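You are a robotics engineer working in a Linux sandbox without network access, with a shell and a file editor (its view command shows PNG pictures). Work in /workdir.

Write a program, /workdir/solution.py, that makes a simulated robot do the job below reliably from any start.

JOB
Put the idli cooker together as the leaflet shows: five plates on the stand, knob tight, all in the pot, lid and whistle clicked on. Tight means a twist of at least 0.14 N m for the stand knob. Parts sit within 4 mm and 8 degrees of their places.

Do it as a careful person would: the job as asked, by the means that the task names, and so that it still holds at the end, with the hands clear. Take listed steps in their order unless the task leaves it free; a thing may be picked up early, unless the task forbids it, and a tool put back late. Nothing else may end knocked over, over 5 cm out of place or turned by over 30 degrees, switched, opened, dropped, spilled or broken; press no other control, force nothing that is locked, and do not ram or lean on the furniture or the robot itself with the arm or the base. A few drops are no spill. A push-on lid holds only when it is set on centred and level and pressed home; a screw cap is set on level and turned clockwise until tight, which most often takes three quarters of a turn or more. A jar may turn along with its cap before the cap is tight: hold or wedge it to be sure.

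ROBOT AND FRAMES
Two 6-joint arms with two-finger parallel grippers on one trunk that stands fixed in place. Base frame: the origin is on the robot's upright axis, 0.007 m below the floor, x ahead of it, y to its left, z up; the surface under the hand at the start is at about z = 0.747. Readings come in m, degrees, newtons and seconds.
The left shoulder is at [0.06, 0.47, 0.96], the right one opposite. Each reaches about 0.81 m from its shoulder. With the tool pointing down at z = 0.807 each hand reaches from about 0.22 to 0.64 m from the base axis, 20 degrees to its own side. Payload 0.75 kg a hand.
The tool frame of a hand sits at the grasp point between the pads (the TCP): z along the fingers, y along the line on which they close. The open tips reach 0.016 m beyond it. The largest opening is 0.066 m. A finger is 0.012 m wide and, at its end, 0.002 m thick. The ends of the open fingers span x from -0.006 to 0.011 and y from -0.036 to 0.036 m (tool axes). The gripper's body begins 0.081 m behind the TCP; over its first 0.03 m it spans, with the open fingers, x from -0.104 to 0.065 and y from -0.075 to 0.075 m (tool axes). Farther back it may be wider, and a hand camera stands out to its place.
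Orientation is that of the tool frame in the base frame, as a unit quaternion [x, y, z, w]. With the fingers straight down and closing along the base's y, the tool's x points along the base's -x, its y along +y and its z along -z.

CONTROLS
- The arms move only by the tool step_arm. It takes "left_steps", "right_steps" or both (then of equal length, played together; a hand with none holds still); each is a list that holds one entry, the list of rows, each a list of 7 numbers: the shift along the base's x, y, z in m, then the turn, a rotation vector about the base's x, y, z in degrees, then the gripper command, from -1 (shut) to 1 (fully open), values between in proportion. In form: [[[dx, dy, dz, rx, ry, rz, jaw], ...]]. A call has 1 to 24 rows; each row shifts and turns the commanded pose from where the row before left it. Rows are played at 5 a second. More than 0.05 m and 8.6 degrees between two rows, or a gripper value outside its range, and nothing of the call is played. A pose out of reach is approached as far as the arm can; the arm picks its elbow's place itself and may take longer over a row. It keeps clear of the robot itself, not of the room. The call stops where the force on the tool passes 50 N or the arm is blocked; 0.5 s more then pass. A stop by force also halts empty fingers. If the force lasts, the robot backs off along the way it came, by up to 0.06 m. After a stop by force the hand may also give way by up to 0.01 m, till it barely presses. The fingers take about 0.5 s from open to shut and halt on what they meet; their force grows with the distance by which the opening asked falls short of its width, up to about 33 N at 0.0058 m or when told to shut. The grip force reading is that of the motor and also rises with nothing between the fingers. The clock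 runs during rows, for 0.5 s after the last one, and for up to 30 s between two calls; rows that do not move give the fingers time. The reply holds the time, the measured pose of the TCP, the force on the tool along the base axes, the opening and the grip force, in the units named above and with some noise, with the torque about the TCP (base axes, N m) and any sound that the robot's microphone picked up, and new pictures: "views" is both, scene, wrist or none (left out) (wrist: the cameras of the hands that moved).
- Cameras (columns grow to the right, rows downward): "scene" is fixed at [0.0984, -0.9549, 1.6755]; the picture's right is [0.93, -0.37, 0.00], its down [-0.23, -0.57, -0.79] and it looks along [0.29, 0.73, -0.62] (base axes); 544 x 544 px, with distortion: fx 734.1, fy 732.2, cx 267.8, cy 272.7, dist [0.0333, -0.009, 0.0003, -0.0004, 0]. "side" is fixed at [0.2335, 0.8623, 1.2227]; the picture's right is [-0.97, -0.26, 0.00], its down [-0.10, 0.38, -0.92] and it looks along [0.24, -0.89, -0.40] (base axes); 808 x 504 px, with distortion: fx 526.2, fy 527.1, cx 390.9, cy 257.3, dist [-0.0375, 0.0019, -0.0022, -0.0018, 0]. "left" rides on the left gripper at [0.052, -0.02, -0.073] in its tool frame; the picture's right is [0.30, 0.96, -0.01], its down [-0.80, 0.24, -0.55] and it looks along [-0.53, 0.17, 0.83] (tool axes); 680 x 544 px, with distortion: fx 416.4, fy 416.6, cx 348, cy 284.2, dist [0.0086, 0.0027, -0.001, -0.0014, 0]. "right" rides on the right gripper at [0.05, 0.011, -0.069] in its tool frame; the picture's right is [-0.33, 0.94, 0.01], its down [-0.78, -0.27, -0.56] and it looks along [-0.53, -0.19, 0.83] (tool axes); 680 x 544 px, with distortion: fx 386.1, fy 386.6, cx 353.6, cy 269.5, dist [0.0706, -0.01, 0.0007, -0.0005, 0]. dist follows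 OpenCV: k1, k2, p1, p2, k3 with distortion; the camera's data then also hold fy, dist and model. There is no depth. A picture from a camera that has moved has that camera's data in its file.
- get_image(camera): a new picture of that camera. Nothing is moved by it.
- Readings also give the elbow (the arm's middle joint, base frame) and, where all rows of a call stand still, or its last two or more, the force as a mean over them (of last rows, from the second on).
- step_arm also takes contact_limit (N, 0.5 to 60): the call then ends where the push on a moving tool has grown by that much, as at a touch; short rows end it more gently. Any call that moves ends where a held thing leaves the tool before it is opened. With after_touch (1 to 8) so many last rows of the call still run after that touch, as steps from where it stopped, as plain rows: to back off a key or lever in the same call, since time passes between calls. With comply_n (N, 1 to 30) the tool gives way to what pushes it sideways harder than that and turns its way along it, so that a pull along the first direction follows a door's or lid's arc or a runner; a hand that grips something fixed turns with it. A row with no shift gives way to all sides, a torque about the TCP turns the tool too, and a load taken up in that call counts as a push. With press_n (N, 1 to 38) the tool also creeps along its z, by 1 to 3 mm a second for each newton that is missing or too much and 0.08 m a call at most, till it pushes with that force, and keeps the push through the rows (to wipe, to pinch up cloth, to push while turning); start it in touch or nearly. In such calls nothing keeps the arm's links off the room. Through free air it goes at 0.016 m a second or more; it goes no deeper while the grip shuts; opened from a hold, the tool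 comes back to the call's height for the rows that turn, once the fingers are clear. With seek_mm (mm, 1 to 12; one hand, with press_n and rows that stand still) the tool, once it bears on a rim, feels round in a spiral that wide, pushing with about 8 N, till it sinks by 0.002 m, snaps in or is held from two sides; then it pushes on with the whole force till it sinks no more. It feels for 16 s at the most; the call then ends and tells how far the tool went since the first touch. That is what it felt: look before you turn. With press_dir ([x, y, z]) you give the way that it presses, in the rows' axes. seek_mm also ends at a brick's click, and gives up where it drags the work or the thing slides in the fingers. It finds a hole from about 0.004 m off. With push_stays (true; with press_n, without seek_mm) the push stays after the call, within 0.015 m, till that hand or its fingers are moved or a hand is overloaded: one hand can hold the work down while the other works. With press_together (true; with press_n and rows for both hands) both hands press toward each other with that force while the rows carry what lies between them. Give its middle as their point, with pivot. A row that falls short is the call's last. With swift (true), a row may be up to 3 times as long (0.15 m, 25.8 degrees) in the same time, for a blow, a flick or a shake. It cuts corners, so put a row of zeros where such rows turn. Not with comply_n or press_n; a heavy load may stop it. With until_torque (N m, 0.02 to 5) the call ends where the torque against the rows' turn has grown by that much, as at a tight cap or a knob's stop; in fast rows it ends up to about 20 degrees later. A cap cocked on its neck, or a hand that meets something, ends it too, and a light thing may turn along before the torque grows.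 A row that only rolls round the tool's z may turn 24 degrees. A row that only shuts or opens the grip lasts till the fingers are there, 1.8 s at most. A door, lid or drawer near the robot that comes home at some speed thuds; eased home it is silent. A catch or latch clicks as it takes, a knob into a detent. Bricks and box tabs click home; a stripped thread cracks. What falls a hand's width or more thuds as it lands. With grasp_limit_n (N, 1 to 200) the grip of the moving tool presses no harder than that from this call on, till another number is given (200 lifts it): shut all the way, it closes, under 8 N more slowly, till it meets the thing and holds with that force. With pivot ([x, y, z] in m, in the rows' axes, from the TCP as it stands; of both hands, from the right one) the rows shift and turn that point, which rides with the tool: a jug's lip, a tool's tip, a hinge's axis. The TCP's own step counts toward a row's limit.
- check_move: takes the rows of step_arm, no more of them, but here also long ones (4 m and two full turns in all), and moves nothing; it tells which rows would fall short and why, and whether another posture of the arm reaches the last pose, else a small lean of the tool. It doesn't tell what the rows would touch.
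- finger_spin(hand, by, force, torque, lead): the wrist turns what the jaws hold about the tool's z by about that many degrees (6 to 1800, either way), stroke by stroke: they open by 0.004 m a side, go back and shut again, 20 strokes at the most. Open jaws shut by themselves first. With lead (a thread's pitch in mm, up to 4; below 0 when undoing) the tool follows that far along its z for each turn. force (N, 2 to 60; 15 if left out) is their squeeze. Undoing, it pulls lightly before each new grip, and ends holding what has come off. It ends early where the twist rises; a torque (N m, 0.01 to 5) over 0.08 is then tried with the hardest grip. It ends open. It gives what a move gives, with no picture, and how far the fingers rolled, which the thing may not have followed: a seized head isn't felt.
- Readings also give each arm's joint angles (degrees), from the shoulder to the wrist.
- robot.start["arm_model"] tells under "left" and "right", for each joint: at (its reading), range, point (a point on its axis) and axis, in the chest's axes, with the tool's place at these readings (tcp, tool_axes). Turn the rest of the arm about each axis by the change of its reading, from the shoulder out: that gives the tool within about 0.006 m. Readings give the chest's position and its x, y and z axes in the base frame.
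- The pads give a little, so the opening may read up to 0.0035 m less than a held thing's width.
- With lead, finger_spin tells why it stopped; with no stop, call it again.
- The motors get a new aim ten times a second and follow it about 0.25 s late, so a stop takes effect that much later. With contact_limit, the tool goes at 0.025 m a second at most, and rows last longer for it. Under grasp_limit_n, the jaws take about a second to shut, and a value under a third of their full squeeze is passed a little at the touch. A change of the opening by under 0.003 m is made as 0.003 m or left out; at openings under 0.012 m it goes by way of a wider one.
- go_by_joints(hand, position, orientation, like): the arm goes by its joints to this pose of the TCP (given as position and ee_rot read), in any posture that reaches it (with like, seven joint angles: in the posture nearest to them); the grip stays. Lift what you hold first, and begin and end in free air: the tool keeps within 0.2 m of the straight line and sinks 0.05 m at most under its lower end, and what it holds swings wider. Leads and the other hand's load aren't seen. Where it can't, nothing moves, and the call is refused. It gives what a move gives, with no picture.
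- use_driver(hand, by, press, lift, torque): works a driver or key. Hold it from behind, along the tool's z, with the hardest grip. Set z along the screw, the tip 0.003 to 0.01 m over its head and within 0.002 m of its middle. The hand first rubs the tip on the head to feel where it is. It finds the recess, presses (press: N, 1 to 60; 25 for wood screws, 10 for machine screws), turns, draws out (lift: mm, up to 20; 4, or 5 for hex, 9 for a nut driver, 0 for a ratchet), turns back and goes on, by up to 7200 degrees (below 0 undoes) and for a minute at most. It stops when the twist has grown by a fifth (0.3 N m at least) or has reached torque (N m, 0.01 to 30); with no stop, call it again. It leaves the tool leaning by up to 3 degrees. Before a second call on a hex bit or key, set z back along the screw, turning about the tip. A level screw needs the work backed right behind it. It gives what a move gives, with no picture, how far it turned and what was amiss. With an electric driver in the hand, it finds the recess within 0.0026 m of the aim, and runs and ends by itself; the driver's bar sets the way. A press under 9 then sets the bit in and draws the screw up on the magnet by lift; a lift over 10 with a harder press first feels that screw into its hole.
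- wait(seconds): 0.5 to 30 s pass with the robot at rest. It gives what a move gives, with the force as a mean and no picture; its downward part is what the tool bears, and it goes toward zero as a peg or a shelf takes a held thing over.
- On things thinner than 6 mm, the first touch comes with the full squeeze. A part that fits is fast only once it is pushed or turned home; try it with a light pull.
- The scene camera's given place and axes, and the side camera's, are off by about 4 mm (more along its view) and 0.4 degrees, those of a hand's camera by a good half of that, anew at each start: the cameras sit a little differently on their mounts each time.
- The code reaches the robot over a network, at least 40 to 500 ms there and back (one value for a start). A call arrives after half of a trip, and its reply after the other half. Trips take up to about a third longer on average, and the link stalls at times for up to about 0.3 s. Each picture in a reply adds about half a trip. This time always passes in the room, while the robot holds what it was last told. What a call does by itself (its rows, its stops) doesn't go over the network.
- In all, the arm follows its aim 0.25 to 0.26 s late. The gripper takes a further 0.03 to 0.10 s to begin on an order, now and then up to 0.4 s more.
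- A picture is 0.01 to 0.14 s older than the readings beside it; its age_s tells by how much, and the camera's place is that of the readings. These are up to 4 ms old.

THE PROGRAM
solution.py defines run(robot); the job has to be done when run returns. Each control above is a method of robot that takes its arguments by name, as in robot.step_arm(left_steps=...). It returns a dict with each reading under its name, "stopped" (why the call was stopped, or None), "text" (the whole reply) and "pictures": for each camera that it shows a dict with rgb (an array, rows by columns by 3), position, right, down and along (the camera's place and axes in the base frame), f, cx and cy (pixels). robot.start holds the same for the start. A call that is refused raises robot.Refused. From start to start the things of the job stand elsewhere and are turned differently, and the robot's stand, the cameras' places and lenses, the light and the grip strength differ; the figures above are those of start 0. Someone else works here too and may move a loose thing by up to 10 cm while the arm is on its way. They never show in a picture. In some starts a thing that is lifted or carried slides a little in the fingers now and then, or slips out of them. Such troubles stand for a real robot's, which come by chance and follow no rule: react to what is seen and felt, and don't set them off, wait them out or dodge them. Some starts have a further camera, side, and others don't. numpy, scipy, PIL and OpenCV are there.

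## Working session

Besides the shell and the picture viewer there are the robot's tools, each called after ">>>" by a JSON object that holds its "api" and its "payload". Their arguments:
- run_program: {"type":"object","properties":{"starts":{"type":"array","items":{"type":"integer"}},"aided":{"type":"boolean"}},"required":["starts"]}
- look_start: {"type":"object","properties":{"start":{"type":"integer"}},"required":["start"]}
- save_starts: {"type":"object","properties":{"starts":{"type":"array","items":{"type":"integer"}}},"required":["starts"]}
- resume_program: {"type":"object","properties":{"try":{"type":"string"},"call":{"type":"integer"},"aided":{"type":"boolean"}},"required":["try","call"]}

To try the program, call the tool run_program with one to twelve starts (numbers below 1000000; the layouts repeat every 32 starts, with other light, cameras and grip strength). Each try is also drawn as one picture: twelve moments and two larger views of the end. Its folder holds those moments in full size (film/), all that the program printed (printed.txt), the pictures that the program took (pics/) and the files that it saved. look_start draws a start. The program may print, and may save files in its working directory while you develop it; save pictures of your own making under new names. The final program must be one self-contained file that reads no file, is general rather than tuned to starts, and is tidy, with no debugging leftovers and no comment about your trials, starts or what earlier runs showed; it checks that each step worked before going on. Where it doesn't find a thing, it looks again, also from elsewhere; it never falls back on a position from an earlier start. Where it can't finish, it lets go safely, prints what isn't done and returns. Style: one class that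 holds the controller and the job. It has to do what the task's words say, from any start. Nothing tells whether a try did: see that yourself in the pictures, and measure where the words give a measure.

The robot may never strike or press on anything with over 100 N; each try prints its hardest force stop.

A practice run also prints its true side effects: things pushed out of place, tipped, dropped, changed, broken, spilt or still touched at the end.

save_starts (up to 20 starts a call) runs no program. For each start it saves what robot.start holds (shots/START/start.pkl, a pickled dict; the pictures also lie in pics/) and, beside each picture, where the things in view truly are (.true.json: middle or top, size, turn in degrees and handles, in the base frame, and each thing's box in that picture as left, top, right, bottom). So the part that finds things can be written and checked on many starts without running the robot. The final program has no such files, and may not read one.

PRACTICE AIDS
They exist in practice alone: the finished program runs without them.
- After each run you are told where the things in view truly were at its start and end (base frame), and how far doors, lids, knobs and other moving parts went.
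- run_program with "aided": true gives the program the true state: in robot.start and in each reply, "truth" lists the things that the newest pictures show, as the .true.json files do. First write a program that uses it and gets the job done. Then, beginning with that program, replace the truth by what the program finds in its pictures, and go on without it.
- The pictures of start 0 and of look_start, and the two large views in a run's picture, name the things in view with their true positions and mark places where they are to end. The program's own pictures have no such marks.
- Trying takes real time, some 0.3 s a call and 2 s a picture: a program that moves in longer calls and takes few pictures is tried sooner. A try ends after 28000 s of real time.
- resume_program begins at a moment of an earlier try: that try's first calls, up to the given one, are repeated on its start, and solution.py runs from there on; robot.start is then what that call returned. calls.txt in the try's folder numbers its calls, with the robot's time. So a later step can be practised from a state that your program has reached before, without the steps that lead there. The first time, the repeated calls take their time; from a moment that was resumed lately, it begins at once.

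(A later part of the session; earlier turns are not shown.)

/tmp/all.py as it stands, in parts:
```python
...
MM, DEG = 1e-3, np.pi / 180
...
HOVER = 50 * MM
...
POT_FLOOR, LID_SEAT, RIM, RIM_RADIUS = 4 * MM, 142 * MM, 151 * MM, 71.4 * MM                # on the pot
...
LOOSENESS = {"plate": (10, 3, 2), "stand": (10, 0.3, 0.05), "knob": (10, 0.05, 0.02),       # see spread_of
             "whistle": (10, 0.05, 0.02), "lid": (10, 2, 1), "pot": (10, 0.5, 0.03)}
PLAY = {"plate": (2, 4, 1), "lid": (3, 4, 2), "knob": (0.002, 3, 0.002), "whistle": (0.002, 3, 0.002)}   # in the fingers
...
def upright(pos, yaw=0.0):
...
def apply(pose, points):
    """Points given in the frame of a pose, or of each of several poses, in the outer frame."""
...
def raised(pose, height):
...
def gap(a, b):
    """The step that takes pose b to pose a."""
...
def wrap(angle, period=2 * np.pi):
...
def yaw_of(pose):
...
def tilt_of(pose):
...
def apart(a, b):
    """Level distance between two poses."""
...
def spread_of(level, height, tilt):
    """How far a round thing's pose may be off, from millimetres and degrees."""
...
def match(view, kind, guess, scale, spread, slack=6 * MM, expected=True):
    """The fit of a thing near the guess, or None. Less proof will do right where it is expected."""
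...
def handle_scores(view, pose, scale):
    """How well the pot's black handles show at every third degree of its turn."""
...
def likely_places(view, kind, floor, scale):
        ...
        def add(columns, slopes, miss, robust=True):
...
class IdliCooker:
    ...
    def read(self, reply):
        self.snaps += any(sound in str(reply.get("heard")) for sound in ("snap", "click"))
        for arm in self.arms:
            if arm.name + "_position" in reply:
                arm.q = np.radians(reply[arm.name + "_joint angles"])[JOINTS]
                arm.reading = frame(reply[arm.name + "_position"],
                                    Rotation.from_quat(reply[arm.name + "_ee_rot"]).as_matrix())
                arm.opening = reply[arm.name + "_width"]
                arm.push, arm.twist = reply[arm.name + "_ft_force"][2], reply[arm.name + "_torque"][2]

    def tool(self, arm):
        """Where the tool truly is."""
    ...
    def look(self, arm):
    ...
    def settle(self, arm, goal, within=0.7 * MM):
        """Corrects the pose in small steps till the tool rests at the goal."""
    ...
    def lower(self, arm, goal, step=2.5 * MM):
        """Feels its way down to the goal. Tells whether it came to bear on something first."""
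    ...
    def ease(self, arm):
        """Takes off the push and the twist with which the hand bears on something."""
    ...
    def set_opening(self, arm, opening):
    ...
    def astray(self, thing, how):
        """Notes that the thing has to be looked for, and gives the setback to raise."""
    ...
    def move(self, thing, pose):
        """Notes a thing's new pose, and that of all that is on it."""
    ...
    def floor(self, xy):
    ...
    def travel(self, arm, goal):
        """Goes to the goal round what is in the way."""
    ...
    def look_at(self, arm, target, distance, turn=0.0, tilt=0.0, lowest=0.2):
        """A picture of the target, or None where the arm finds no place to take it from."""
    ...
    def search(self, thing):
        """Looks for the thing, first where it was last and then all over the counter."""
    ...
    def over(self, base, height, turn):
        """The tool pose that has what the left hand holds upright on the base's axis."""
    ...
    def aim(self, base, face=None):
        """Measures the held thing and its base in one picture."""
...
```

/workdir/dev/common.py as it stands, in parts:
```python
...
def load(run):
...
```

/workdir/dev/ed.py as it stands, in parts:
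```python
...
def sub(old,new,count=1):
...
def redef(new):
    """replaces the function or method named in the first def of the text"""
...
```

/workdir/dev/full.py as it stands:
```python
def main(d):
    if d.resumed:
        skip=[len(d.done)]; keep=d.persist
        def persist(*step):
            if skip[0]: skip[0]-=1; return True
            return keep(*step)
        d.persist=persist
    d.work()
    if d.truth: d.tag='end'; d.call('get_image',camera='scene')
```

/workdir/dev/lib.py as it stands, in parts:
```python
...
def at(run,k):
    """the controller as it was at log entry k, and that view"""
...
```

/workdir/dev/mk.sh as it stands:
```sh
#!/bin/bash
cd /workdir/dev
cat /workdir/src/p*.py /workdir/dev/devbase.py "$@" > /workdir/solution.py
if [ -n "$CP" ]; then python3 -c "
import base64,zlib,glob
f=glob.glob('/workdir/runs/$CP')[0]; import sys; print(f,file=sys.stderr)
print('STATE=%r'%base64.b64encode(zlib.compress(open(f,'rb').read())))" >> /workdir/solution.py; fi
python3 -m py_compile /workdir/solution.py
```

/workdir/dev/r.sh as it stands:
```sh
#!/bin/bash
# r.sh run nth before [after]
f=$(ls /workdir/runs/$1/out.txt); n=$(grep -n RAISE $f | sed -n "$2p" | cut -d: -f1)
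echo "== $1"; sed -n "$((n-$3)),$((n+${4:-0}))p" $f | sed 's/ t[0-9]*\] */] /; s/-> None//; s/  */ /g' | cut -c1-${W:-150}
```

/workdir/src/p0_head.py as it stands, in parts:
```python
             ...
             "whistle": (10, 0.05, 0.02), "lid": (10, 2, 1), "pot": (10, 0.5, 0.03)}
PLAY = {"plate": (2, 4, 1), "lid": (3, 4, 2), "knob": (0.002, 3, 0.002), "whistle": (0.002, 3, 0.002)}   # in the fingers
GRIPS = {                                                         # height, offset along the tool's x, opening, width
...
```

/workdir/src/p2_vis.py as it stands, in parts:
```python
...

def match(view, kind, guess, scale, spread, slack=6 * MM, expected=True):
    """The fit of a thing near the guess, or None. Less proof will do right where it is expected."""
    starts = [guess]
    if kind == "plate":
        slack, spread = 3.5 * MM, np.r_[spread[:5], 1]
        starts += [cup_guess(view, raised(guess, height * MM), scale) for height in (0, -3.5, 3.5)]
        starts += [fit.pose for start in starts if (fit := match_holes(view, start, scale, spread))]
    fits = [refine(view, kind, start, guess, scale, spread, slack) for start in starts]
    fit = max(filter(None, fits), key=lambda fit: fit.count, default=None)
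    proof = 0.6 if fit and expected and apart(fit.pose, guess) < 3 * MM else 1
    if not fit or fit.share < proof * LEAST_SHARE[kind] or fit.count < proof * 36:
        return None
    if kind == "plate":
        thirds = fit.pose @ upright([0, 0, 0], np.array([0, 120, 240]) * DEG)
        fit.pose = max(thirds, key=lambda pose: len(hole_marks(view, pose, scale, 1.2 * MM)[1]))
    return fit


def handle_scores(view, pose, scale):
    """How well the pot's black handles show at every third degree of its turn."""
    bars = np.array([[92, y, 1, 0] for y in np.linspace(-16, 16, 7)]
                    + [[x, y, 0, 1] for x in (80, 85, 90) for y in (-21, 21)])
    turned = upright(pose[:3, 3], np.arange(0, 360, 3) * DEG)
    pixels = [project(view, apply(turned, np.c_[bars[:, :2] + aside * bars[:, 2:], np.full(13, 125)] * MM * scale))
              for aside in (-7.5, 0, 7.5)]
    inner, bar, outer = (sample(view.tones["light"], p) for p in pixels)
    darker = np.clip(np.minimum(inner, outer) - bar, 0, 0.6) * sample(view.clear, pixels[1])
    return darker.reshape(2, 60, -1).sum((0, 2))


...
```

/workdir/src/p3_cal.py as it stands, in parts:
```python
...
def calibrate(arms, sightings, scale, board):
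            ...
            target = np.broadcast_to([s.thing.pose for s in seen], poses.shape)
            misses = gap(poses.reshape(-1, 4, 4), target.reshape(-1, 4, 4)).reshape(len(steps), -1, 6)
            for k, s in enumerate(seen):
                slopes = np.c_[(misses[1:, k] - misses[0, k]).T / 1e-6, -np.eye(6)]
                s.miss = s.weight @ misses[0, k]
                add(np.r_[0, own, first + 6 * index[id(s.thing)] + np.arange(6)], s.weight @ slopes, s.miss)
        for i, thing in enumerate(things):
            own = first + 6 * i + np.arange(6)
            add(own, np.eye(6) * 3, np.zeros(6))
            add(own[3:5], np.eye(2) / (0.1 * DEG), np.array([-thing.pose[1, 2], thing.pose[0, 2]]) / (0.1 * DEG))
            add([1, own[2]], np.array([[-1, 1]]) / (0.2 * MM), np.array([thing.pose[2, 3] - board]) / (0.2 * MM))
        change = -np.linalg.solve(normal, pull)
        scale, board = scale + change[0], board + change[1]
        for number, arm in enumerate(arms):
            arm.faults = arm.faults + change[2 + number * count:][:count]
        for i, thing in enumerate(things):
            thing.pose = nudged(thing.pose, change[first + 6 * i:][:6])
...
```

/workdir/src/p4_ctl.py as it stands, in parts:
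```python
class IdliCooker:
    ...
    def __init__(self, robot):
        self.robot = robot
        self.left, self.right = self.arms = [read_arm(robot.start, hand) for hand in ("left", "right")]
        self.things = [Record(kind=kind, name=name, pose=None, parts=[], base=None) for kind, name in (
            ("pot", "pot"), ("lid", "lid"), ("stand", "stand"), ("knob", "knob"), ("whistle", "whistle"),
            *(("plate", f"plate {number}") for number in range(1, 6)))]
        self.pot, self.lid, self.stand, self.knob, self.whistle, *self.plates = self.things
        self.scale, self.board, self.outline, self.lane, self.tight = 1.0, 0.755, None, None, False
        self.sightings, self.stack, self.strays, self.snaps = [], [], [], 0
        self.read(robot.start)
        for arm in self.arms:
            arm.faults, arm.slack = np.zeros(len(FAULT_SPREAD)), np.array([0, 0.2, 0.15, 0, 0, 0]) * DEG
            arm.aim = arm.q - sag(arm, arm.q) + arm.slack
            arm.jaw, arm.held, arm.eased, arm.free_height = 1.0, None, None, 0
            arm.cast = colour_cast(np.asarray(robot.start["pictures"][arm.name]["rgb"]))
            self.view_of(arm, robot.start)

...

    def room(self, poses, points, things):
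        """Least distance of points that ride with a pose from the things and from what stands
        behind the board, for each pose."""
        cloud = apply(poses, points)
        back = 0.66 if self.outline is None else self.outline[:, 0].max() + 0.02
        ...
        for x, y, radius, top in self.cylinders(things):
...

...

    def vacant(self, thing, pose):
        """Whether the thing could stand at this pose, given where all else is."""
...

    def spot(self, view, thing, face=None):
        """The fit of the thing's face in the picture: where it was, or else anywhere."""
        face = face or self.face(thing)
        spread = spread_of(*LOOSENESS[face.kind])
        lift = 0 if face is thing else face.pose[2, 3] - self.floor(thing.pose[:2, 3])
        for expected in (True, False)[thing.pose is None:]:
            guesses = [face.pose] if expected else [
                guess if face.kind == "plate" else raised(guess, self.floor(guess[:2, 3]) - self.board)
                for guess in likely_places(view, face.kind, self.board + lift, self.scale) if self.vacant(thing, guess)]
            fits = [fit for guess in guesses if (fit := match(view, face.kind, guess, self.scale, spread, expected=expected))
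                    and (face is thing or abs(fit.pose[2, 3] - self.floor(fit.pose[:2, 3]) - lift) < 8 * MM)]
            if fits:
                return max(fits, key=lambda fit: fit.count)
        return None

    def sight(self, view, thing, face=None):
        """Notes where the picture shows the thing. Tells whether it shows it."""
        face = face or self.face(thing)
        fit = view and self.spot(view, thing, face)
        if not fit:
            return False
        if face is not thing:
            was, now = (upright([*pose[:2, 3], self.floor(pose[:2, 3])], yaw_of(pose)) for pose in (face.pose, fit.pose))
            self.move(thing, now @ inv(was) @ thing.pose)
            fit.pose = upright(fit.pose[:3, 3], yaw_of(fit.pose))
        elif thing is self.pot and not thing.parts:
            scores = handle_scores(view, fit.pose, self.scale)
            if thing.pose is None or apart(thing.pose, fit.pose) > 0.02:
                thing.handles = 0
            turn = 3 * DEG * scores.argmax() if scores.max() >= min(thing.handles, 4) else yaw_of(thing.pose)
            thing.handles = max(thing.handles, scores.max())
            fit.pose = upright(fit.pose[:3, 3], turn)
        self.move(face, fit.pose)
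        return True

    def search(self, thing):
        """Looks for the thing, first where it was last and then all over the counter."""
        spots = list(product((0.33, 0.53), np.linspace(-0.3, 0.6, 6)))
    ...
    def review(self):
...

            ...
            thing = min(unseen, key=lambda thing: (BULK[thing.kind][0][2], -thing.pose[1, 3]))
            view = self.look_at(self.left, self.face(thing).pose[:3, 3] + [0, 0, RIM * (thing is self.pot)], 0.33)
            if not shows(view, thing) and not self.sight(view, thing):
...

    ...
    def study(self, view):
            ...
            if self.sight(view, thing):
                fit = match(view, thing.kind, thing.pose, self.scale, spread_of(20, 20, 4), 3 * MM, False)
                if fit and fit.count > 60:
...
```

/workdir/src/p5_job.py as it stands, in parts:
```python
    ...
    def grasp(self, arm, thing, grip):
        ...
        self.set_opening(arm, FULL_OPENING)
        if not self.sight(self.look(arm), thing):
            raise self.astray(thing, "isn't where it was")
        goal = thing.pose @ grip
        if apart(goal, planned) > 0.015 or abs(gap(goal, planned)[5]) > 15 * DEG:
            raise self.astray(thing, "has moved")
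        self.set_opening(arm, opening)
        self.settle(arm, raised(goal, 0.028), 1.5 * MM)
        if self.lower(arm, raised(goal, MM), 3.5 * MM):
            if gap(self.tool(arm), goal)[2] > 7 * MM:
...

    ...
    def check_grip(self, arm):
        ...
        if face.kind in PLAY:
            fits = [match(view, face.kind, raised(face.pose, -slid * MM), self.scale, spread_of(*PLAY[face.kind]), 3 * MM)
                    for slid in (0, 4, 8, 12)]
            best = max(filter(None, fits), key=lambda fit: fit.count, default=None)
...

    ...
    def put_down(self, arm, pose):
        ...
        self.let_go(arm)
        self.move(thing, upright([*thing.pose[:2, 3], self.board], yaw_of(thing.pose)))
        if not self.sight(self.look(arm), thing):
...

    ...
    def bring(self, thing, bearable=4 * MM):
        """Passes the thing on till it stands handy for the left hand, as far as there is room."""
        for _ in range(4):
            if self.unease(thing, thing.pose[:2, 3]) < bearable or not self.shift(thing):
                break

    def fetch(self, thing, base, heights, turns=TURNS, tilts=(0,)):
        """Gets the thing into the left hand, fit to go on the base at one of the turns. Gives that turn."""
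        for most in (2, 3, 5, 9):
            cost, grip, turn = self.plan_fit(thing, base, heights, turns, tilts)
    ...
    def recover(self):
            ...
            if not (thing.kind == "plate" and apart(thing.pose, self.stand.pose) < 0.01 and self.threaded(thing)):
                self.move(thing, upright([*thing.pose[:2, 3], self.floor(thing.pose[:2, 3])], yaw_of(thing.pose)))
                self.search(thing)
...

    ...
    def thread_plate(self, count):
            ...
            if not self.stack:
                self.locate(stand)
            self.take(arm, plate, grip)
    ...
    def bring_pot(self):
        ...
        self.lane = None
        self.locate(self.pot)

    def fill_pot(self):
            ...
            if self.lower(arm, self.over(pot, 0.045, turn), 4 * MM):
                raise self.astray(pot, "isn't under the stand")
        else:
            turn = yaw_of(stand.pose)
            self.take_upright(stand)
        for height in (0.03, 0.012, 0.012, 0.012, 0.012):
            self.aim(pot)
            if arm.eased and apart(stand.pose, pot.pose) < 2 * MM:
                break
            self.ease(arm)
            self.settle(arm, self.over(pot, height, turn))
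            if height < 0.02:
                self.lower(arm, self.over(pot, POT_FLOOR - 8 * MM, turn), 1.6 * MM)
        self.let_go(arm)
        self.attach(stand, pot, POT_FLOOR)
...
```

View /workdir/dev/m0.png

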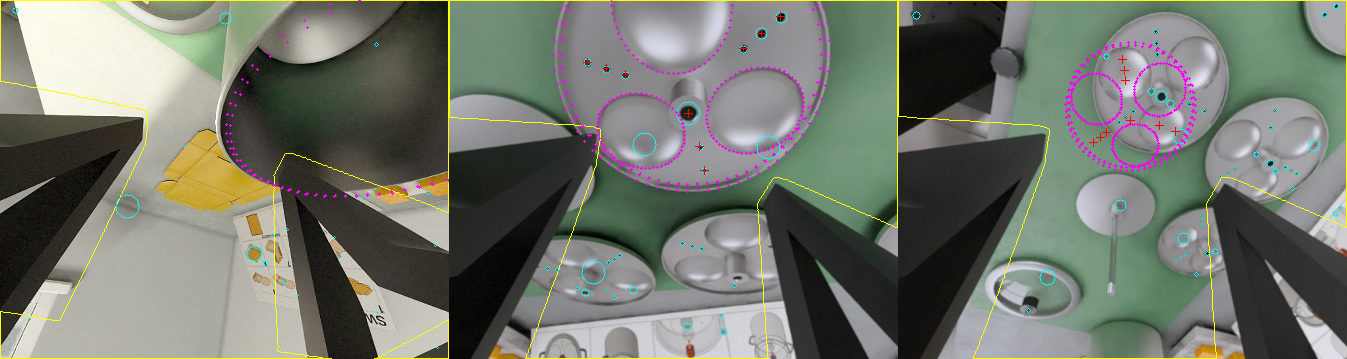

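```bash
cd /workdir/dev; python3 - <<'EOF'
from ed import *
redef('''
    def spot(self, view, thing, face=None):
        """The fit of the thing's face in the picture: where it was, or else anywhere;
        lying as it did, unless it fits much better leaning on something."""
        face = face or self.face(thing)
        lift = 0 if face is thing else face.pose[2, 3] - thing.pose[2, 3]
        spreads = [(LOOSENESS[face.kind], 1)] + [(LEANING, 0.7)] * (face.kind not in ("knob", "whistle"))
        for expected in (True, False)[thing.pose is None:]:
            guesses = [face.pose] if expected else [
                guess if face.kind == "plate" else raised(guess, self.floor(guess[:2, 3]) - self.board)
                for guess in likely_places(view, face.kind, self.board + lift, self.scale) if self.vacant(thing, guess)]
            fits = [(trust * fit.count, fit) for guess, (spread, trust) in product(guesses, spreads)
                    if (fit := match(view, face.kind, guess, self.scale, spread_of(*spread), expected and trust == 1))
                    and (face is thing or abs(fit.pose[2, 3] - self.floor(fit.pose[:2, 3]) - lift - 3 * MM) < 0.011)]
            if fits:
                return max(fits, key=lambda pair: pair[0])[1]
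        return None
''')
sub("def match(view, kind, guess, scale, spread, slack=6 * MM, expected=True):","def match(view, kind, guess, scale, spread, expected=True, slack=6 * MM):")
sub("spread_of(20, 20, 4), 3 * MM, False)","spread_of(20, 20, 4), False, 3 * MM)")
sub("""            fits = [match(view, face.kind, raised(face.pose, -slid * MM), self.scale, spread_of(*PLAY[face.kind]), 3 * MM)
                    for slid in (0, 4, 8, 12)]""","""            fits = [match(view, face.kind, raised(face.pose, -slid * MM), self.scale, spread_of(*PLAY[face.kind]),
                          slack=3 * MM) for slid in (0, 4, 8, 12)]""")
sub("PLAY = {","LEANING = (10, 6, 5)\nPLAY = {")
redef('''
    def sight(self, view, thing, face=None):
        """Notes where the picture shows the thing. Tells whether it shows it."""
        face = face or self.face(thing)
        fit = view and self.spot(view, thing, face)
        if not fit:
            return False
        if face is not thing:
            level = tilt_of(fit.pose) < 4 * DEG
            fit.pose = upright(fit.pose[:3, 3], yaw_of(fit.pose)) if level else fit.pose
            pose = fit.pose @ inv(face.pose) @ thing.pose
            self.move(thing, self.standing(pose) if level else pose)
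        elif thing is self.pot and not thing.parts:
            scores = handle_scores(view, fit.pose, self.scale)
            if thing.pose is None or apart(thing.pose, fit.pose) > 0.02:
                thing.handles = 0
            if scores.max() >= min(thing.handles, 4):
                fit.pose = fit.pose @ upright([0, 0, 0], wrap(3 * DEG * scores.argmax(), np.pi))
            thing.handles = max(thing.handles, scores.max())
        self.move(face, fit.pose)
        return True
''')
sub("turned = upright(pose[:3, 3], np.arange(0, 360, 3) * DEG)","turned = pose @ upright([0, 0, 0], np.arange(0, 360, 3) * DEG)")
sub('''    def room(self, poses''','''    def standing(self, pose):
        """The pose set upright on the board or the counter."""
        return upright([*pose[:2, 3], self.floor(pose[:2, 3])], yaw_of(pose))

    def room(self, poses''')
sub("self.move(thing, upright([*thing.pose[:2, 3], self.floor(thing.pose[:2, 3])], yaw_of(thing.pose)))","self.move(thing, self.standing(thing.pose))")
sub("self.move(thing, upright([*thing.pose[:2, 3], self.board], yaw_of(thing.pose)))","self.move(thing, self.standing(thing.pose))")
redef('''
    def locate(self, arm, thing):
        """Measures the thing's place from close by."""
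        for turn in (0, 60, -60):
            target = self.face_point(thing)
            if self.sight(self.look_at(arm, target, 0.21, turn * DEG, lowest=0.15), thing):
                if norm(self.face_point(thing) - target) < 0.03:
                    return
            elif turn:
                self.search(thing)
        raise RuntimeError(f"the {thing.kind} can't be made out")
''')
sub('''    def vacant(''','''    def face_point(self, thing):
        face = self.face(thing)
        return apply(face.pose, [0, 0, RIM * (face is self.pot)])

    def vacant(''')
sub("self.face(thing).pose[:3, 3] + [0, 0, RIM * (thing is self.pot)], 0.33)","self.face_point(thing), 0.33)")
sub("self.locate(stand)","self.locate(arm, stand)")
sub("self.locate(self.pot)","self.locate(self.left, self.pot)")
sub("""            raise self.astray(thing, "isn't where it was")
        goal = thing.pose @ grip
""","""            self.locate(arm, thing)
        goal = thing.pose @ grip
""")
sub("""        self.set_opening(arm, opening)
        self.settle(arm, raised(goal, 0.028), 1.5 * MM)
""","""        if norm(gap(self.tool(arm), raised(planned, HOVER))[:3]) > 0.02:
            self.travel(arm, raised(goal, HOVER))
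        self.set_opening(arm, opening)
        self.settle(arm, raised(goal, 0.028), 1.5 * MM)
""")
sub("""        if not self.sight(self.look(arm), thing):
            self.search(thing)
""","""        if not self.sight(self.look(arm), thing):
            self.locate(arm, thing)
""")
sub("""                raise self.astray(pot, "isn't under the stand")
        else:
""","""                raise self.astray(pot, "isn't under the stand")
            self.aim(pot)
            self.settle(arm, self.over(pot, 0.035, turn))
            self.aim(pot)
        else:
""")
sub("""        for height in (0.03, 0.012, 0.012, 0.012, 0.012):
            self.aim(pot)
            if arm.eased and apart(stand.pose, pot.pose) < 2 * MM:
                break
            self.ease(arm)
            self.settle(arm, self.over(pot, height, turn))
            if height < 0.02:
                self.lower(arm, self.over(pot, POT_FLOOR - 8 * MM, turn), 1.6 * MM)
""","""        for _ in range(4):
            self.ease(arm)
            self.settle(arm, self.over(pot, 0.012, turn))
            self.lower(arm, self.over(pot, POT_FLOOR - 8 * MM, turn), 1.6 * MM)
            if apart(self.tool(arm) @ arm.grip, pot.pose) < 2 * MM:
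                break
""")
EOF
./mk.sh full.py; ./r.sh 023_start1 1 3;  ./r.sh 023_start1 2 5; ./r.sh 023_start2 1 3; python3 - <<'EOF'
import glob,json
T=[t for f in glob.glob('/workdir/shots/*/pics/*scene*.true.json') for t in (lambda j: j if isinstance(j,list) else j.get('things',[]))(json.load(open(f)))]
for n in ('stand knob','whistle'): print(n,sorted(t.get('tilt',-1) for t in T if t['name']==n)[-4:],sum(t['name']==n for t in T))
EOF
```

```text
== 023_start1
[153] grasp left plate 4 <2.7 0.0 35.1 y-180 t30.0>
[154] travel left <617.7 92.1 837.4 y-38 t30.0> 
[155] sight view155 plate 4 -> True <620.2 90.6 752.1 y142 t0.1>
[161] RAISE settle left <618.1 92.3 815.2 y-38 t30.0> 0.0015 : something is in the hand's way
== 023_start1
[578] travel right <537.4 -76.3 946.3 y79 t44.0> 
[579] sight view579 pot -> True <610.6 -84.8 752.0 y124 t0.0>
[582] settle right <537.8 -76.2 924.1 y79 t44.0> 0.0015 at <536.6 -75.5 924.4 y79 t44.4> F4.8 T0.32 w34.0
[587] lower right <537.8 -76.2 897.1 y79 t44.0> 0.0035 -> False at <538.0 -77.0 894.6 y79 t43.6> F5.8 T0.32 w34.0
[592] settle right <537.8 -76.2 896.1 y79 t44.0> at <537.9 -76.5 896.6 y79 t44.0> F1.6 T-0.30 w34.0
[594] RAISE grasp right pot <48.0 55.3 144.1 y-45 t44.0> : the pot isn't between the fingers
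== 023_start2
[745] grip <-0.9 0.5 39.7 y-30 t20.0> w24.3
[746] -> -0.5236 
[746] line_up pot 0.151 -0.5236 plate 4
[746] RAISE travel left <318.5 110.3 964.5 y-60 t20.0> : there is no free way for the hand
stand knob [0, 0, 0, 0] 40
whistle [0, 0, 0, 0] 40
```

```bash
cd /workdir/dev; cat > st.py <<'EOF'
from lib import *
import sys
run,a,b=sys.argv[1].replace('s','_start'),int(sys.argv[2]),int(sys.argv[3]); h=sys.argv[4] if len(sys.argv)>4 else 'left'; L=load(run)
for k in range(a,b+1):
    e=L[k]; r=e['rep']; rows=np.array(e['kw'].get(h+'_steps',[[[0]*7]])[0])
    print(k,e['tag'][-12:],'cmd',(rows[:,:3].sum(0)*1e3).round(1),'got',((np.array(r[h+'_position'])-L[k-1]['rep'][h+'_position'])*1e3).round(1),'F',r[h+'_ft_force'],'q',np.delete(r[h+'_joint angles'],2).round().astype(int),r['stopped'] or '')
EOF
python3 st.py 023s1 156 161; python3 - <<'EOF'
from lib import *
L=load('023_start1')
for k,e in enumerate(L[:600]):
    if e.get('state') and k and (k<40 or k>560):
        d,v=at('023_start1',k)
        if d.pot.pose is None: continue
        f=match(v,'pot',d.pot.pose,d.scale,spread_of(*LOOSENESS['pot']))
        if f: s=handle_scores(v,upright(f.pose[:3,3]),d.scale); print(k,v.arm.name[0],'n%d'%f.count,3*s.argmax(),'%.1f/%.1f'%(s.max(),s[32]),end=' | ')
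EOF
```

```text
156 e/take/grasp cmd [0. 0. 0.] got [ 0.4 -0.2 -1. ] F [5.1, -5.1, 4.6] q [33 57 46  3 46 -7] 
157 grasp/settle cmd [ -1.7   1.6 -24.2] got [ -2.1   2.8 -21.8] F [4.0, -2.1, 6.0] q [34 58 48  3 42 -6] 
158 grasp/settle cmd [ 0.5 -1.6  0.3] got [-1.4  0.  -4.5] F [-25.1, 16.4, 2.4] q [34 58 48  3 43 -7] 
159 grasp/settle cmd [ 1.5 -1.   2.3] got [ 1.4 -1.   0.9] F [-21.6, 13.9, 3.7] q [34 58 47  4 44 -7] 
160 grasp/settle cmd [ 3.3 -1.5 29.5] got [-0.2  0.3  0.8] F [29.2, -18.5, -6.3] q [33 58 47  4 44 -7] 
161 grasp/settle cmd [ -4.    5.  -15.3] got [ -4.8   5.5 -14.4] F [27.1, -18.3, -7.4] q [33 58 52  4 40 -8] 
7 l n41 96 5.0/5.0 | 18 r n62 99 4.6/4.1 | 20 r n60 96 5.6/5.6 | 22 r n94 96 6.7/6.7 | 579 r n48 108 0.3/0.0 | 598 r n104 90 2.0/1.3 | 
```

```bash
cd /workdir/dev; grep -E "sight view[0-9]+ pot -> True|scale" ../runs/023_start1/out.txt | sed 's/.*sight view//; s/.*board//; s/ pot -> True//' | cut -c1-48 | head -16 | paste - - - -
```

```text
5  <611.1 -90.0 755.8 y102 t0.0>	7  <609.9 -85.2 755.6 y99 t0.0>	18  <610.9 -85.3 752.7 y99 t0.0>	20  <612.0 -84.5 752.9 y96 t0.0>
22  <612.1 -84.9 753.2 y96 t0.0>	 0.7522 pot<610.1 -84.9 752.2 y124 t0.0> lid<421	579  <610.6 -84.8 752.0 y124 t0.0>	598  <610.5 -94.5 752.1 y124 t0.0>
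606  <610.6 -94.4 751.9 y124 t0.0>	643  <378.0 162.8 752.2 y119 t0.0>	647  <377.8 162.8 752.3 y81 t0.0>	787  <378.0 162.7 752.6 y81 t0.0>
871  <378.0 162.4 752.6 y81 t0.0>			
```

```bash
cd /workdir/dev; python3 - <<'EOF'
from ed import *
sub("add(own, np.eye(6) * 3, np.zeros(6))",'add(own, np.diag([3] * 5 + [3 if thing.kind == "plate" else 1e4]), np.zeros(6))')
sub("""            if thing.pose is None or apart(thing.pose, fit.pose) > 0.02:
                thing.handles = 0
            if scores.max() >= min(thing.handles, 4):""","""            if scores.max() >= min(self.handles_seen, 3):""")
sub("thing.handles = max(thing.handles, scores.max())","self.handles_seen = max(self.handles_seen, scores.max())")
sub("self.sightings, self.stack, self.strays, self.snaps = [], [], [], 0","self.sightings, self.stack, self.strays, self.snaps, self.handles_seen = [], [], [], 0, 0")
EOF
./mk.sh full.py
```

```text
(no output)
```

>>> {"api": "run_program", "payload": {"starts": [0,3,4,5,6,7], "aided": true}}

```text
start 0: the program ran to its end; ended at 2013 s after 1169 calls; force stops 0; side effects: none; picture: runs/024_start0/film.png
truly, at the start (base frame, m): idli pot middle [0.547, -0.282, 0.834], turned 88.0 degrees; idli stand middle [0.444, 0.034, 0.825], turned 45.0 degrees; idli plate middle [0.426, 0.161, 0.774], turned 85.0 degrees; idli plate middle [0.387, 0.337, 0.774], turned 7.0 degrees; idli plate middle [0.582, 0.157, 0.774], turned -161.0 degrees; idli plate middle [0.586, 0.33, 0.774], turned 87.0 degrees; idli plate middle [0.578, 0.014, 0.774], turned 89.0 degrees; stand knob middle [0.302, 0.172, 0.758], turned -81.0 degrees; idli pot lid middle [0.361, -0.171, 0.783], turned -74.0 degrees; whistle middle [0.286, 0.058, 0.758], turned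 129.0 degrees; green board middle [0.473, 0.052, 0.753], turned -97.0 degrees
truly, at the end (base frame, m): idli pot middle [0.382, 0.155, 0.834], turned 132.0 degrees; idli stand middle [0.382, 0.154, 0.829], turned -56.0 degrees; idli plate middle [0.382, 0.154, 0.788], turned -42.0 degrees; idli plate middle [0.382, 0.155, 0.868], turned -165.0 degrees; idli plate middle [0.381, 0.153, 0.828], turned 75.0 degrees; idli plate middle [0.382, 0.155, 0.848], turned 135.0 degrees; idli plate middle [0.381, 0.153, 0.808], turned 17.0 degrees; stand knob middle [0.382, 0.154, 0.894], turned -101.0 degrees; idli pot lid middle [0.382, 0.155, 0.927], turned -60.0 degrees; whistle middle [0.286, 0.058, 0.758], turned 129.0 degrees; yellow sweet box right side middle [0.483, -0.524, 0.749], turned to 0.0 degrees (shut 90.0, open 0.0); yellow sweet box right front ear middle [0.495, -0.423, 0.749], turned to -0.0 degrees (shut 90.0, open 0.0); yellow sweet box right back ear middle [0.471, -0.622, 0.749], turned to 0.0 degrees (shut 90.0, open 0.0); yellow sweet box middle [0.596, -0.538, 0.749], turned 173.0 degrees; yellow sweet box front wall middle [0.608, -0.439, 0.749], turned to -0.0 degrees (shut 90.0, open 0.0); yellow sweet box wall top middle [0.611, -0.414, 0.749], turned to -0.0 degrees (shut 90.0, open 0.0)
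truly, parts that move: yellow sweet box right side turns from 90 (shut) to 0 (open) degrees: 0 at the start, 0 to 0 on the way, 0 at the end; yellow sweet box right front ear turns from 90 (shut) to 0 (open) degrees: -0 at the start, -0 to -0 on the way, -0 at the end; yellow sweet box right back ear turns from 90 (shut) to 0 (open) degrees: 0 at the start, 0 to 0 on the way, 0 at the end; yellow sweet box front wall turns from 90 (shut) to 0 (open) degrees: -0 at the start, -0 to -0 on the way, -0 at the end; yellow sweet box wall top turns from 90 (shut) to 0 (open) degrees: -0 at the start, -0 to -0 on the way, -0 at the end; yellow sweet box inner wall turns from 90 (shut) to 0 (open) degrees: 0 at the start, 0 to 0 on the way, 0 at the end
Setback: the knob is nowhere to be seen.
Setback: the stand has moved.
Setback: the pot isn't between the fingers.
Setback: the pot isn't between the fingers.
Setback: the whistle is in the fingers' way.
Setback: the whistle is in the fingers' way.
Setback: the whistle is in the fingers' way.
Setback: the whistle is in the fingers' way.
Setback: the whistle is in the fingers' way.
Setback: the whistle is in the fingers' way.
Setback: the whistle is in the fingers' way.
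Not done: whistle clicked on.

start 3: the program ran to its end; ended at 1583 s after 969 calls; force stops 0; side effects: none; picture: runs/024_start3/film.png
truly, at the start (base frame, m): idli pot middle [0.539, -0.189, 0.838], turned -110.0 degrees; idli stand middle [0.4, -0.02, 0.829], turned -158.0 degrees; idli plate middle [0.352, 0.118, 0.776], turned 80.0 degrees; idli plate middle [0.329, 0.354, 0.775], turned 143.0 degrees; idli plate middle [0.508, 0.14, 0.776], turned 172.0 degrees; idli plate middle [0.549, 0.283, 0.776], turned -149.0 degrees; idli plate middle [0.563, -0.024, 0.776], turned -125.0 degrees; stand knob middle [0.28, -0.014, 0.772], turned 130.0 degrees; idli pot lid middle [0.383, -0.27, 0.786], turned 39.0 degrees; whistle middle [0.385, -0.094, 0.771], turned 79.0 degrees; green board middle [0.439, 0.038, 0.754], turned -91.0 degrees; yellow sweet box right front ear middle [0.51, -0.399, 0.75], turned to -0.0 degrees (shut 90.0, open 0.0); mango sweet middle [0.688, -0.183, 0.804], turned 91.0 degrees; mango sweet middle [0.683, -0.247, 0.794], turned 89.0 degrees
truly, at the end (base frame, m): idli pot middle [0.331, 0.144, 0.838], turned -87.0 degrees; idli stand middle [0.331, 0.143, 0.833], turned -52.0 degrees; idli plate middle [0.332, 0.143, 0.853], turned 93.0 degrees; idli plate middle [0.331, 0.143, 0.874], turned 153.0 degrees; idli plate middle [0.331, 0.144, 0.832], turned 33.0 degrees; idli plate middle [0.331, 0.144, 0.791], turned -88.0 degrees; idli plate middle [0.331, 0.143, 0.811], turned -28.0 degrees; stand knob middle [0.331, 0.143, 0.901], turned -83.0 degrees; idli pot lid middle [0.331, 0.144, 0.935], turned 69.0 degrees; whistle middle [0.331, 0.144, 0.96], turned 123.0 degrees; yellow sweet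 box right side middle [0.508, -0.501, 0.75], turned to 0.0 degrees (shut 90.0, open 0.0); yellow sweet box right front ear middle [0.51, -0.399, 0.75], turned to -0.0 degrees (shut 90.0, open 0.0); yellow sweet box right back ear middle [0.507, -0.599, 0.75], turned to 0.0 degrees (shut 90.0, open 0.0); yellow sweet box middle [0.622, -0.502, 0.75], turned 179.0 degrees; yellow sweet box front wall middle [0.624, -0.403, 0.75], turned to -0.0 degrees (shut 90.0, open 0.0); yellow sweet box wall top middle [0.624, -0.377, 0.75], turned to -0.0 degrees (shut 90.0, open 0.0)
truly, parts that move: yellow sweet box right front ear turns from 90 (shut) to 0 (open) degrees: -0 at the start, -0 to -0 on the way, -0 at the end; yellow sweet box right side turns from 90 (shut) to 0 (open) degrees: 0 at the start, 0 to 0 on the way, 0 at the end; yellow sweet box right back ear turns from 90 (shut) to 0 (open) degrees: 0 at the start, 0 to 0 on the way, 0 at the end; yellow sweet box front wall turns from 90 (shut) to 0 (open) degrees: -0 at the start, -0 to -0 on the way, -0 at the end; yellow sweet box right lid wing turns from 90 (shut) to 0 (open) degrees: 0 at the start, 0 to 0 on the way, 0 at the end; yellow sweet box inner wall turns from 90 (shut) to 0 (open) degrees: 0 at the start, 0 to 0 on the way, 0 at the end; yellow sweet box wall top turns from 90 (shut) to 0 (open) degrees: -0 at the start, -0 to -0 on the way, -0 at the end
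Setback: the stand doesn't take the plate.
The idli cooker is put together.

start 4: the program ran to its end; ended at 2155 s after 1223 calls; force stops 0; side effects: none; picture: runs/024_start4/film.png
truly, at the start (base frame, m): idli pot middle [0.54, -0.233, 0.838], turned -100.0 degrees; idli stand middle [0.42, -0.051, 0.829], turned 60.0 degrees; idli plate middle [0.397, 0.097, 0.776], turned 13.0 degrees; idli plate middle [0.374, 0.275, 0.776], turned -109.0 degrees; idli plate middle [0.557, 0.12, 0.776], turned 113.0 degrees; idli plate middle [0.549, 0.279, 0.776], turned -56.0 degrees; idli plate middle [0.553, -0.051, 0.776], turned -89.0 degrees; stand knob middle [0.279, -0.072, 0.772], turned 16.0 degrees; idli pot lid middle [0.325, -0.233, 0.786], turned 148.0 degrees; whistle middle [0.315, 0.006, 0.771], turned -5.0 degrees; green board middle [0.459, 0.001, 0.754], turned -95.0 degrees
truly, at the end (base frame, m): idli pot middle [0.359, 0.148, 0.838], turned -65.0 degrees; idli stand middle [0.361, 0.148, 0.833], turned -77.0 degrees; idli plate middle [0.36, 0.148, 0.853], turned -45.0 degrees; idli plate middle [0.361, 0.148, 0.874], turned 15.0 degrees; idli plate middle [0.36, 0.148, 0.832], turned -104.0 degrees; idli plate middle [0.361, 0.148, 0.791], turned 135.0 degrees; idli plate middle [0.36, 0.148, 0.811], turned -165.0 degrees; stand knob middle [0.361, 0.148, 0.901], turned 162.0 degrees; idli pot lid middle [0.359, 0.148, 0.935], turned 162.0 degrees; whistle middle [0.359, 0.148, 0.96], turned 56.0 degrees; yellow sweet box right front ear middle [0.493, -0.465, 0.749], turned to -0.0 degrees (shut 90.0, open 0.0); yellow sweet box right side middle [0.483, -0.567, 0.749], turned to 0.0 degrees (shut 90.0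, open 0.0); yellow sweet box right back ear middle [0.474, -0.665, 0.749], turned to 0.0 degrees (shut 90.0, open 0.0); yellow sweet box front wall middle [0.606, -0.478, 0.749], turned to -0.0 degrees (shut 90.0, open 0.0); yellow sweet box wall top middle [0.608, -0.452, 0.749], turned to -0.0 degrees (shut 90.0, open 0.0); yellow sweet box inner wall middle [0.611, -0.427, 0.749], turned to 0.0 degrees (shut 90.0, open 0.0)
truly, parts that move: yellow sweet box right front ear turns from 90 (shut) to 0 (open) degrees: -0 at the start, -0 to -0 on the way, -0 at the end; yellow sweet box right side turns from 90 (shut) to 0 (open) degrees: 0 at the start, 0 to 0 on the way, 0 at the end; yellow sweet box right back ear turns from 90 (shut) to 0 (open) degrees: 0 at the start, 0 to 0 on the way, 0 at the end; yellow sweet box front wall turns from 90 (shut) to 0 (open) degrees: -0 at the start, -0 to -0 on the way, -0 at the end; yellow sweet box wall top turns from 90 (shut) to 0 (open) degrees: -0 at the start, -0 to -0 on the way, -0 at the end; yellow sweet box inner wall turns from 90 (shut) to 0 (open) degrees: 0 at the start, 0 to 0 on the way, 0 at the end
Setback: the knob is nowhere to be seen.
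Setback: the pot isn't where it was.
Setback: the pot isn't where it was.
The idli cooker is put together.

start 5: the program ran to its end; ended at 1233 s after 773 calls; force stops 0; side effects: none; picture: runs/024_start5/film.png
truly, at the start (base frame, m): idli pot middle [0.55, -0.039, 0.832], turned -90.0 degrees; idli stand middle [0.378, 0.148, 0.823], turned 61.0 degrees; idli plate middle [0.329, 0.276, 0.771], turned 59.0 degrees; idli plate middle [0.289, 0.438, 0.771], turned -29.0 degrees; idli plate middle [0.504, 0.323, 0.771], turned -143.0 degrees; idli plate middle [0.51, 0.509, 0.771], turned -86.0 degrees; idli plate middle [0.552, 0.141, 0.771], turned 109.0 degrees; stand knob middle [0.295, 0.125, 0.767], turned -158.0 degrees; idli pot lid middle [0.387, -0.057, 0.781], turned 84.0 degrees; whistle middle [0.344, 0.075, 0.767], turned 150.0 degrees; green board middle [0.434, 0.187, 0.75], turned -83.0 degrees; idli cooker leaflet middle [0.758, 0.267, 0.877], turned -90.0 degrees; yellow sweet box right front ear middle [0.562, -0.263, 0.746], turned to -0.0 degrees (shut 90.0, open 0.0); mango sweet middle [0.714, -0.09, 0.79], turned 96.0 degrees; mango sweet middle [0.712, -0.026, 0.79], turned 99.0 degrees; yellow sweet box inner wall middle [0.67, -0.202, 0.746], turned to 0.0 degrees (shut 90.0, open 0.0)
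truly, at the end (base frame, m): idli pot middle [0.337, 0.147, 0.832], turned -65.0 degrees; idli stand middle [0.336, 0.148, 0.827], turned 178.0 degrees; idli plate middle [0.336, 0.148, 0.846], turned 114.0 degrees; idli plate middle [0.336, 0.148, 0.866], turned 174.0 degrees; idli plate middle [0.336, 0.148, 0.786], turned -64.0 degrees; idli plate middle [0.337, 0.148, 0.826], turned 55.0 degrees; idli plate middle [0.336, 0.148, 0.806], turned -5.0 degrees; stand knob middle [0.336, 0.148, 0.892], turned -5.0 degrees; idli pot lid middle [0.337, 0.147, 0.925], turned 84.0 degrees; whistle middle [0.337, 0.147, 0.949], turned 164.0 degrees; yellow sweet box right back ear middle [0.585, -0.462, 0.746], turned to 0.0 degrees (shut 90.0, open 0.0); yellow sweet box right side middle [0.574, -0.364, 0.746], turned to 0.0 degrees (shut 90.0, open 0.0); green board middle [0.434, 0.187, 0.75], turned -83.0 degrees; yellow sweet box right lid wing middle [0.606, -0.558, 0.746], turned to 0.0 degrees (shut 90.0, open 0.0); yellow sweet box right front ear middle [0.562, -0.263, 0.746], turned to -0.0 degrees (shut 90.0, open 0.0)
truly, parts that move: yellow sweet box right front ear turns from 90 (shut) to 0 (open) degrees: -0 at the start, -0 to -0 on the way, -0 at the end; yellow sweet box inner wall turns from 90 (shut) to 0 (open) degrees: 0 at the start, 0 to 0 on the way, 0 at the end; yellow sweet box right back ear turns from 90 (shut) to 0 (open) degrees: 0 at the start, 0 to 0 on the way, 0 at the end; yellow sweet box right side turns from 90 (shut) to 0 (open) degrees: 0 at the start, 0 to 0 on the way, 0 at the end; yellow sweet box right lid wing turns from 90 (shut) to 0 (open) degrees: 0 at the start, 0 to 0 on the way, 0 at the end; yellow sweet box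 wall top turns from 90 (shut) to 0 (open) degrees: -0 at the start, -0 to -0 on the way, -0 at the end; yellow sweet box front wall turns from 90 (shut) to 0 (open) degrees: -0 at the start, -0 to -0 on the way, -0 at the end
The idli cooker is put together.

start 6: the program ran to its end; ended at 1406 s after 830 calls; force stops 0; side effects: none; picture: runs/024_start6/film.png
truly, at the start (base frame, m): idli pot middle [0.552, -0.109, 0.821], turned -93.0 degrees; idli stand middle [0.441, 0.074, 0.811], turned -135.0 degrees; idli plate middle [0.373, 0.197, 0.759], turned 92.0 degrees; idli plate middle [0.38, 0.447, 0.755], turned 96.0 degrees; idli plate middle [0.554, 0.218, 0.759], turned 82.0 degrees; idli plate middle [0.57, 0.366, 0.759], turned 87.0 degrees; idli plate middle [0.572, 0.071, 0.759], turned 119.0 degrees; stand knob middle [0.357, 0.063, 0.755], turned -143.0 degrees; idli pot lid middle [0.38, -0.122, 0.769], turned 157.0 degrees; whistle middle [0.278, -0.007, 0.743], turned 22.0 degrees; green board middle [0.468, 0.103, 0.738], turned -93.0 degrees
truly, at the end (base frame, m): idli pot middle [0.367, 0.147, 0.821], turned -65.0 degrees; idli stand middle [0.366, 0.147, 0.815], turned -137.0 degrees; idli plate middle [0.366, 0.147, 0.835], turned -63.0 degrees; idli plate middle [0.366, 0.147, 0.855], turned -6.0 degrees; idli plate middle [0.366, 0.147, 0.814], turned -124.0 degrees; idli plate middle [0.366, 0.147, 0.794], turned 176.0 degrees; idli plate middle [0.366, 0.147, 0.774], turned 117.0 degrees; stand knob middle [0.366, 0.147, 0.882], turned 65.0 degrees; idli pot lid middle [0.367, 0.147, 0.915], turned 172.0 degrees; whistle middle [0.367, 0.147, 0.939], turned 37.0 degrees; yellow sweet box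 right side middle [0.515, -0.463, 0.734], turned to 0.0 degrees (shut 90.0, open 0.0); yellow sweet box right back ear middle [0.511, -0.562, 0.734], turned to 0.0 degrees (shut 90.0, open 0.0); yellow sweet box right front ear middle [0.521, -0.361, 0.734], turned to -0.0 degrees (shut 90.0, open 0.0); yellow sweet box right lid wing middle [0.516, -0.659, 0.734], turned to 0.0 degrees (shut 90.0, open 0.0); yellow sweet box middle [0.629, -0.469, 0.734], turned 177.0 degrees; yellow sweet box back wall middle [0.624, -0.568, 0.734], turned to -0.0 degrees (shut 90.0, open 0.0)
truly, parts that move: yellow sweet box right front ear turns from 90 (shut) to 0 (open) degrees: -0 at the start, -0 to -0 on the way, -0 at the end; yellow sweet box back wall turns from 90 (shut) to 0 (open) degrees: -0 at the start, -0 to -0 on the way, -0 at the end; yellow sweet box front wall turns from 90 (shut) to 0 (open) degrees: -0 at the start, -0 to -0 on the way, -0 at the end; yellow sweet box right side turns from 90 (shut) to 0 (open) degrees: 0 at the start, 0 to 0 on the way, 0 at the end; yellow sweet box right back ear turns from 90 (shut) to 0 (open) degrees: 0 at the start, 0 to 0 on the way, 0 at the end; yellow sweet box right lid wing turns from 90 (shut) to 0 (open) degrees: 0 at the start, 0 to 0 on the way, 0 at the end; yellow sweet box inner wall turns from 90 (shut) to 0 (open) degrees: 0 at the start, 0 to 0 on the way, 0 at the end; yellow sweet box wall top turns from 90 (shut) to 0 (open) degrees: -0 at the start, -0 to -0 on the way, -0 at the end
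Setback: the plate slipped out of the fingers.
The idli cooker is put together.

start 7: the program ran to its end; ended at 1181 s after 763 calls; force stops 12, the hardest at 68 N; side effects: none; picture: runs/024_start7/film.png
truly, at the start (base frame, m): idli pot middle [0.586, -0.09, 0.827], turned -104.0 degrees; idli stand middle [0.484, 0.085, 0.818], turned 178.0 degrees; idli plate middle [0.441, 0.274, 0.765], turned 86.0 degrees; idli plate middle [0.422, 0.437, 0.765], turned -64.0 degrees; idli plate middle [0.614, 0.239, 0.765], turned 5.0 degrees; idli plate middle [0.621, 0.421, 0.765], turned 157.0 degrees; idli plate middle [0.616, 0.091, 0.765], turned -76.0 degrees; stand knob middle [0.332, 0.09, 0.761], turned -134.0 degrees; idli pot lid middle [0.363, -0.054, 0.775], turned -14.0 degrees; whistle middle [0.374, 0.129, 0.761], turned 167.0 degrees; green board middle [0.509, 0.14, 0.744], turned -96.0 degrees; yellow sweet box right front ear middle [0.537, -0.327, 0.74], turned to -0.0 degrees (shut 90.0, open 0.0)
truly, at the end (base frame, m): idli pot middle [0.434, 0.249, 0.827], turned 16.0 degrees; idli stand middle [0.569, 0.4, 0.818], turned 103.0 degrees; idli plate middle [0.569, 0.399, 0.797], turned -106.0 degrees; idli plate middle [0.569, 0.4, 0.858], turned 73.0 degrees; idli plate middle [0.569, 0.399, 0.817], turned -48.0 degrees; idli plate middle [0.569, 0.4, 0.837], turned 12.0 degrees; idli plate middle [0.569, 0.4, 0.776], turned -165.0 degrees; stand knob middle [0.569, 0.4, 0.885], turned 70.0 degrees; idli pot lid middle [0.363, -0.054, 0.775], turned -14.0 degrees; whistle middle [0.411, 0.399, 0.761], turned 167.0 degrees; yellow sweet box right back ear middle [0.517, -0.526, 0.74], turned to 0.0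 degrees (shut 90.0, open 0.0); yellow sweet box right side middle [0.526, -0.428, 0.74], turned to 0.0 degrees (shut 90.0, open 0.0); yellow sweet box right front ear middle [0.537, -0.327, 0.74], turned to -0.0 degrees (shut 90.0, open 0.0); yellow sweet box right lid wing middle [0.516, -0.624, 0.74], turned to 0.0 degrees (shut 90.0, open 0.0); yellow sweet box back wall middle [0.63, -0.538, 0.74], turned to -0.0 degrees (shut 90.0, open 0.0); yellow sweet box middle [0.64, -0.439, 0.74], turned 174.0 degrees
truly, parts that move: yellow sweet box right front ear turns from 90 (shut) to 0 (open) degrees: -0 at the start, -0 to -0 on the way, -0 at the end; yellow sweet box right back ear turns from 90 (shut) to 0 (open) degrees: 0 at the start, 0 to 0 on the way, 0 at the end; yellow sweet box right side turns from 90 (shut) to 0 (open) degrees: 0 at the start, 0 to 0 on the way, 0 at the end; yellow sweet box right lid wing turns from 90 (shut) to 0 (open) degrees: 0 at the start, 0 to 0 on the way, 0 at the end; yellow sweet box back wall turns from 90 (shut) to 0 (open) degrees: -0 at the start, -0 to -0 on the way, -0 at the end; yellow sweet box inner wall turns from 90 (shut) to 0 (open) degrees: 0 at the start, 0 to 0 on the way, 0 at the end; yellow sweet box front wall turns from 90 (shut) to 0 (open) degrees: -0 at the start, -0 to -0 on the way, -0 at the end; yellow sweet box wall top turns from 90 (shut) to 0 (open) degrees: -0 at the start, -0 to -0 on the way, -0 at the end
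Setback: the pot isn't between the fingers.
Setback: the pot isn't between the fingers.
Setback: the pot isn't between the fingers.
Setback: the arm was stopped on its way.
Setback: the arm was stopped on its way.
Setback: the arm was stopped on its way.
Setback: the arm was stopped on its way.
Setback: the arm was stopped on its way.
Setback: the arm was stopped on its way.
Setback: the arm was stopped on its way.
Not done: all in the pot, lid clicked on, whistle clicked on.
```

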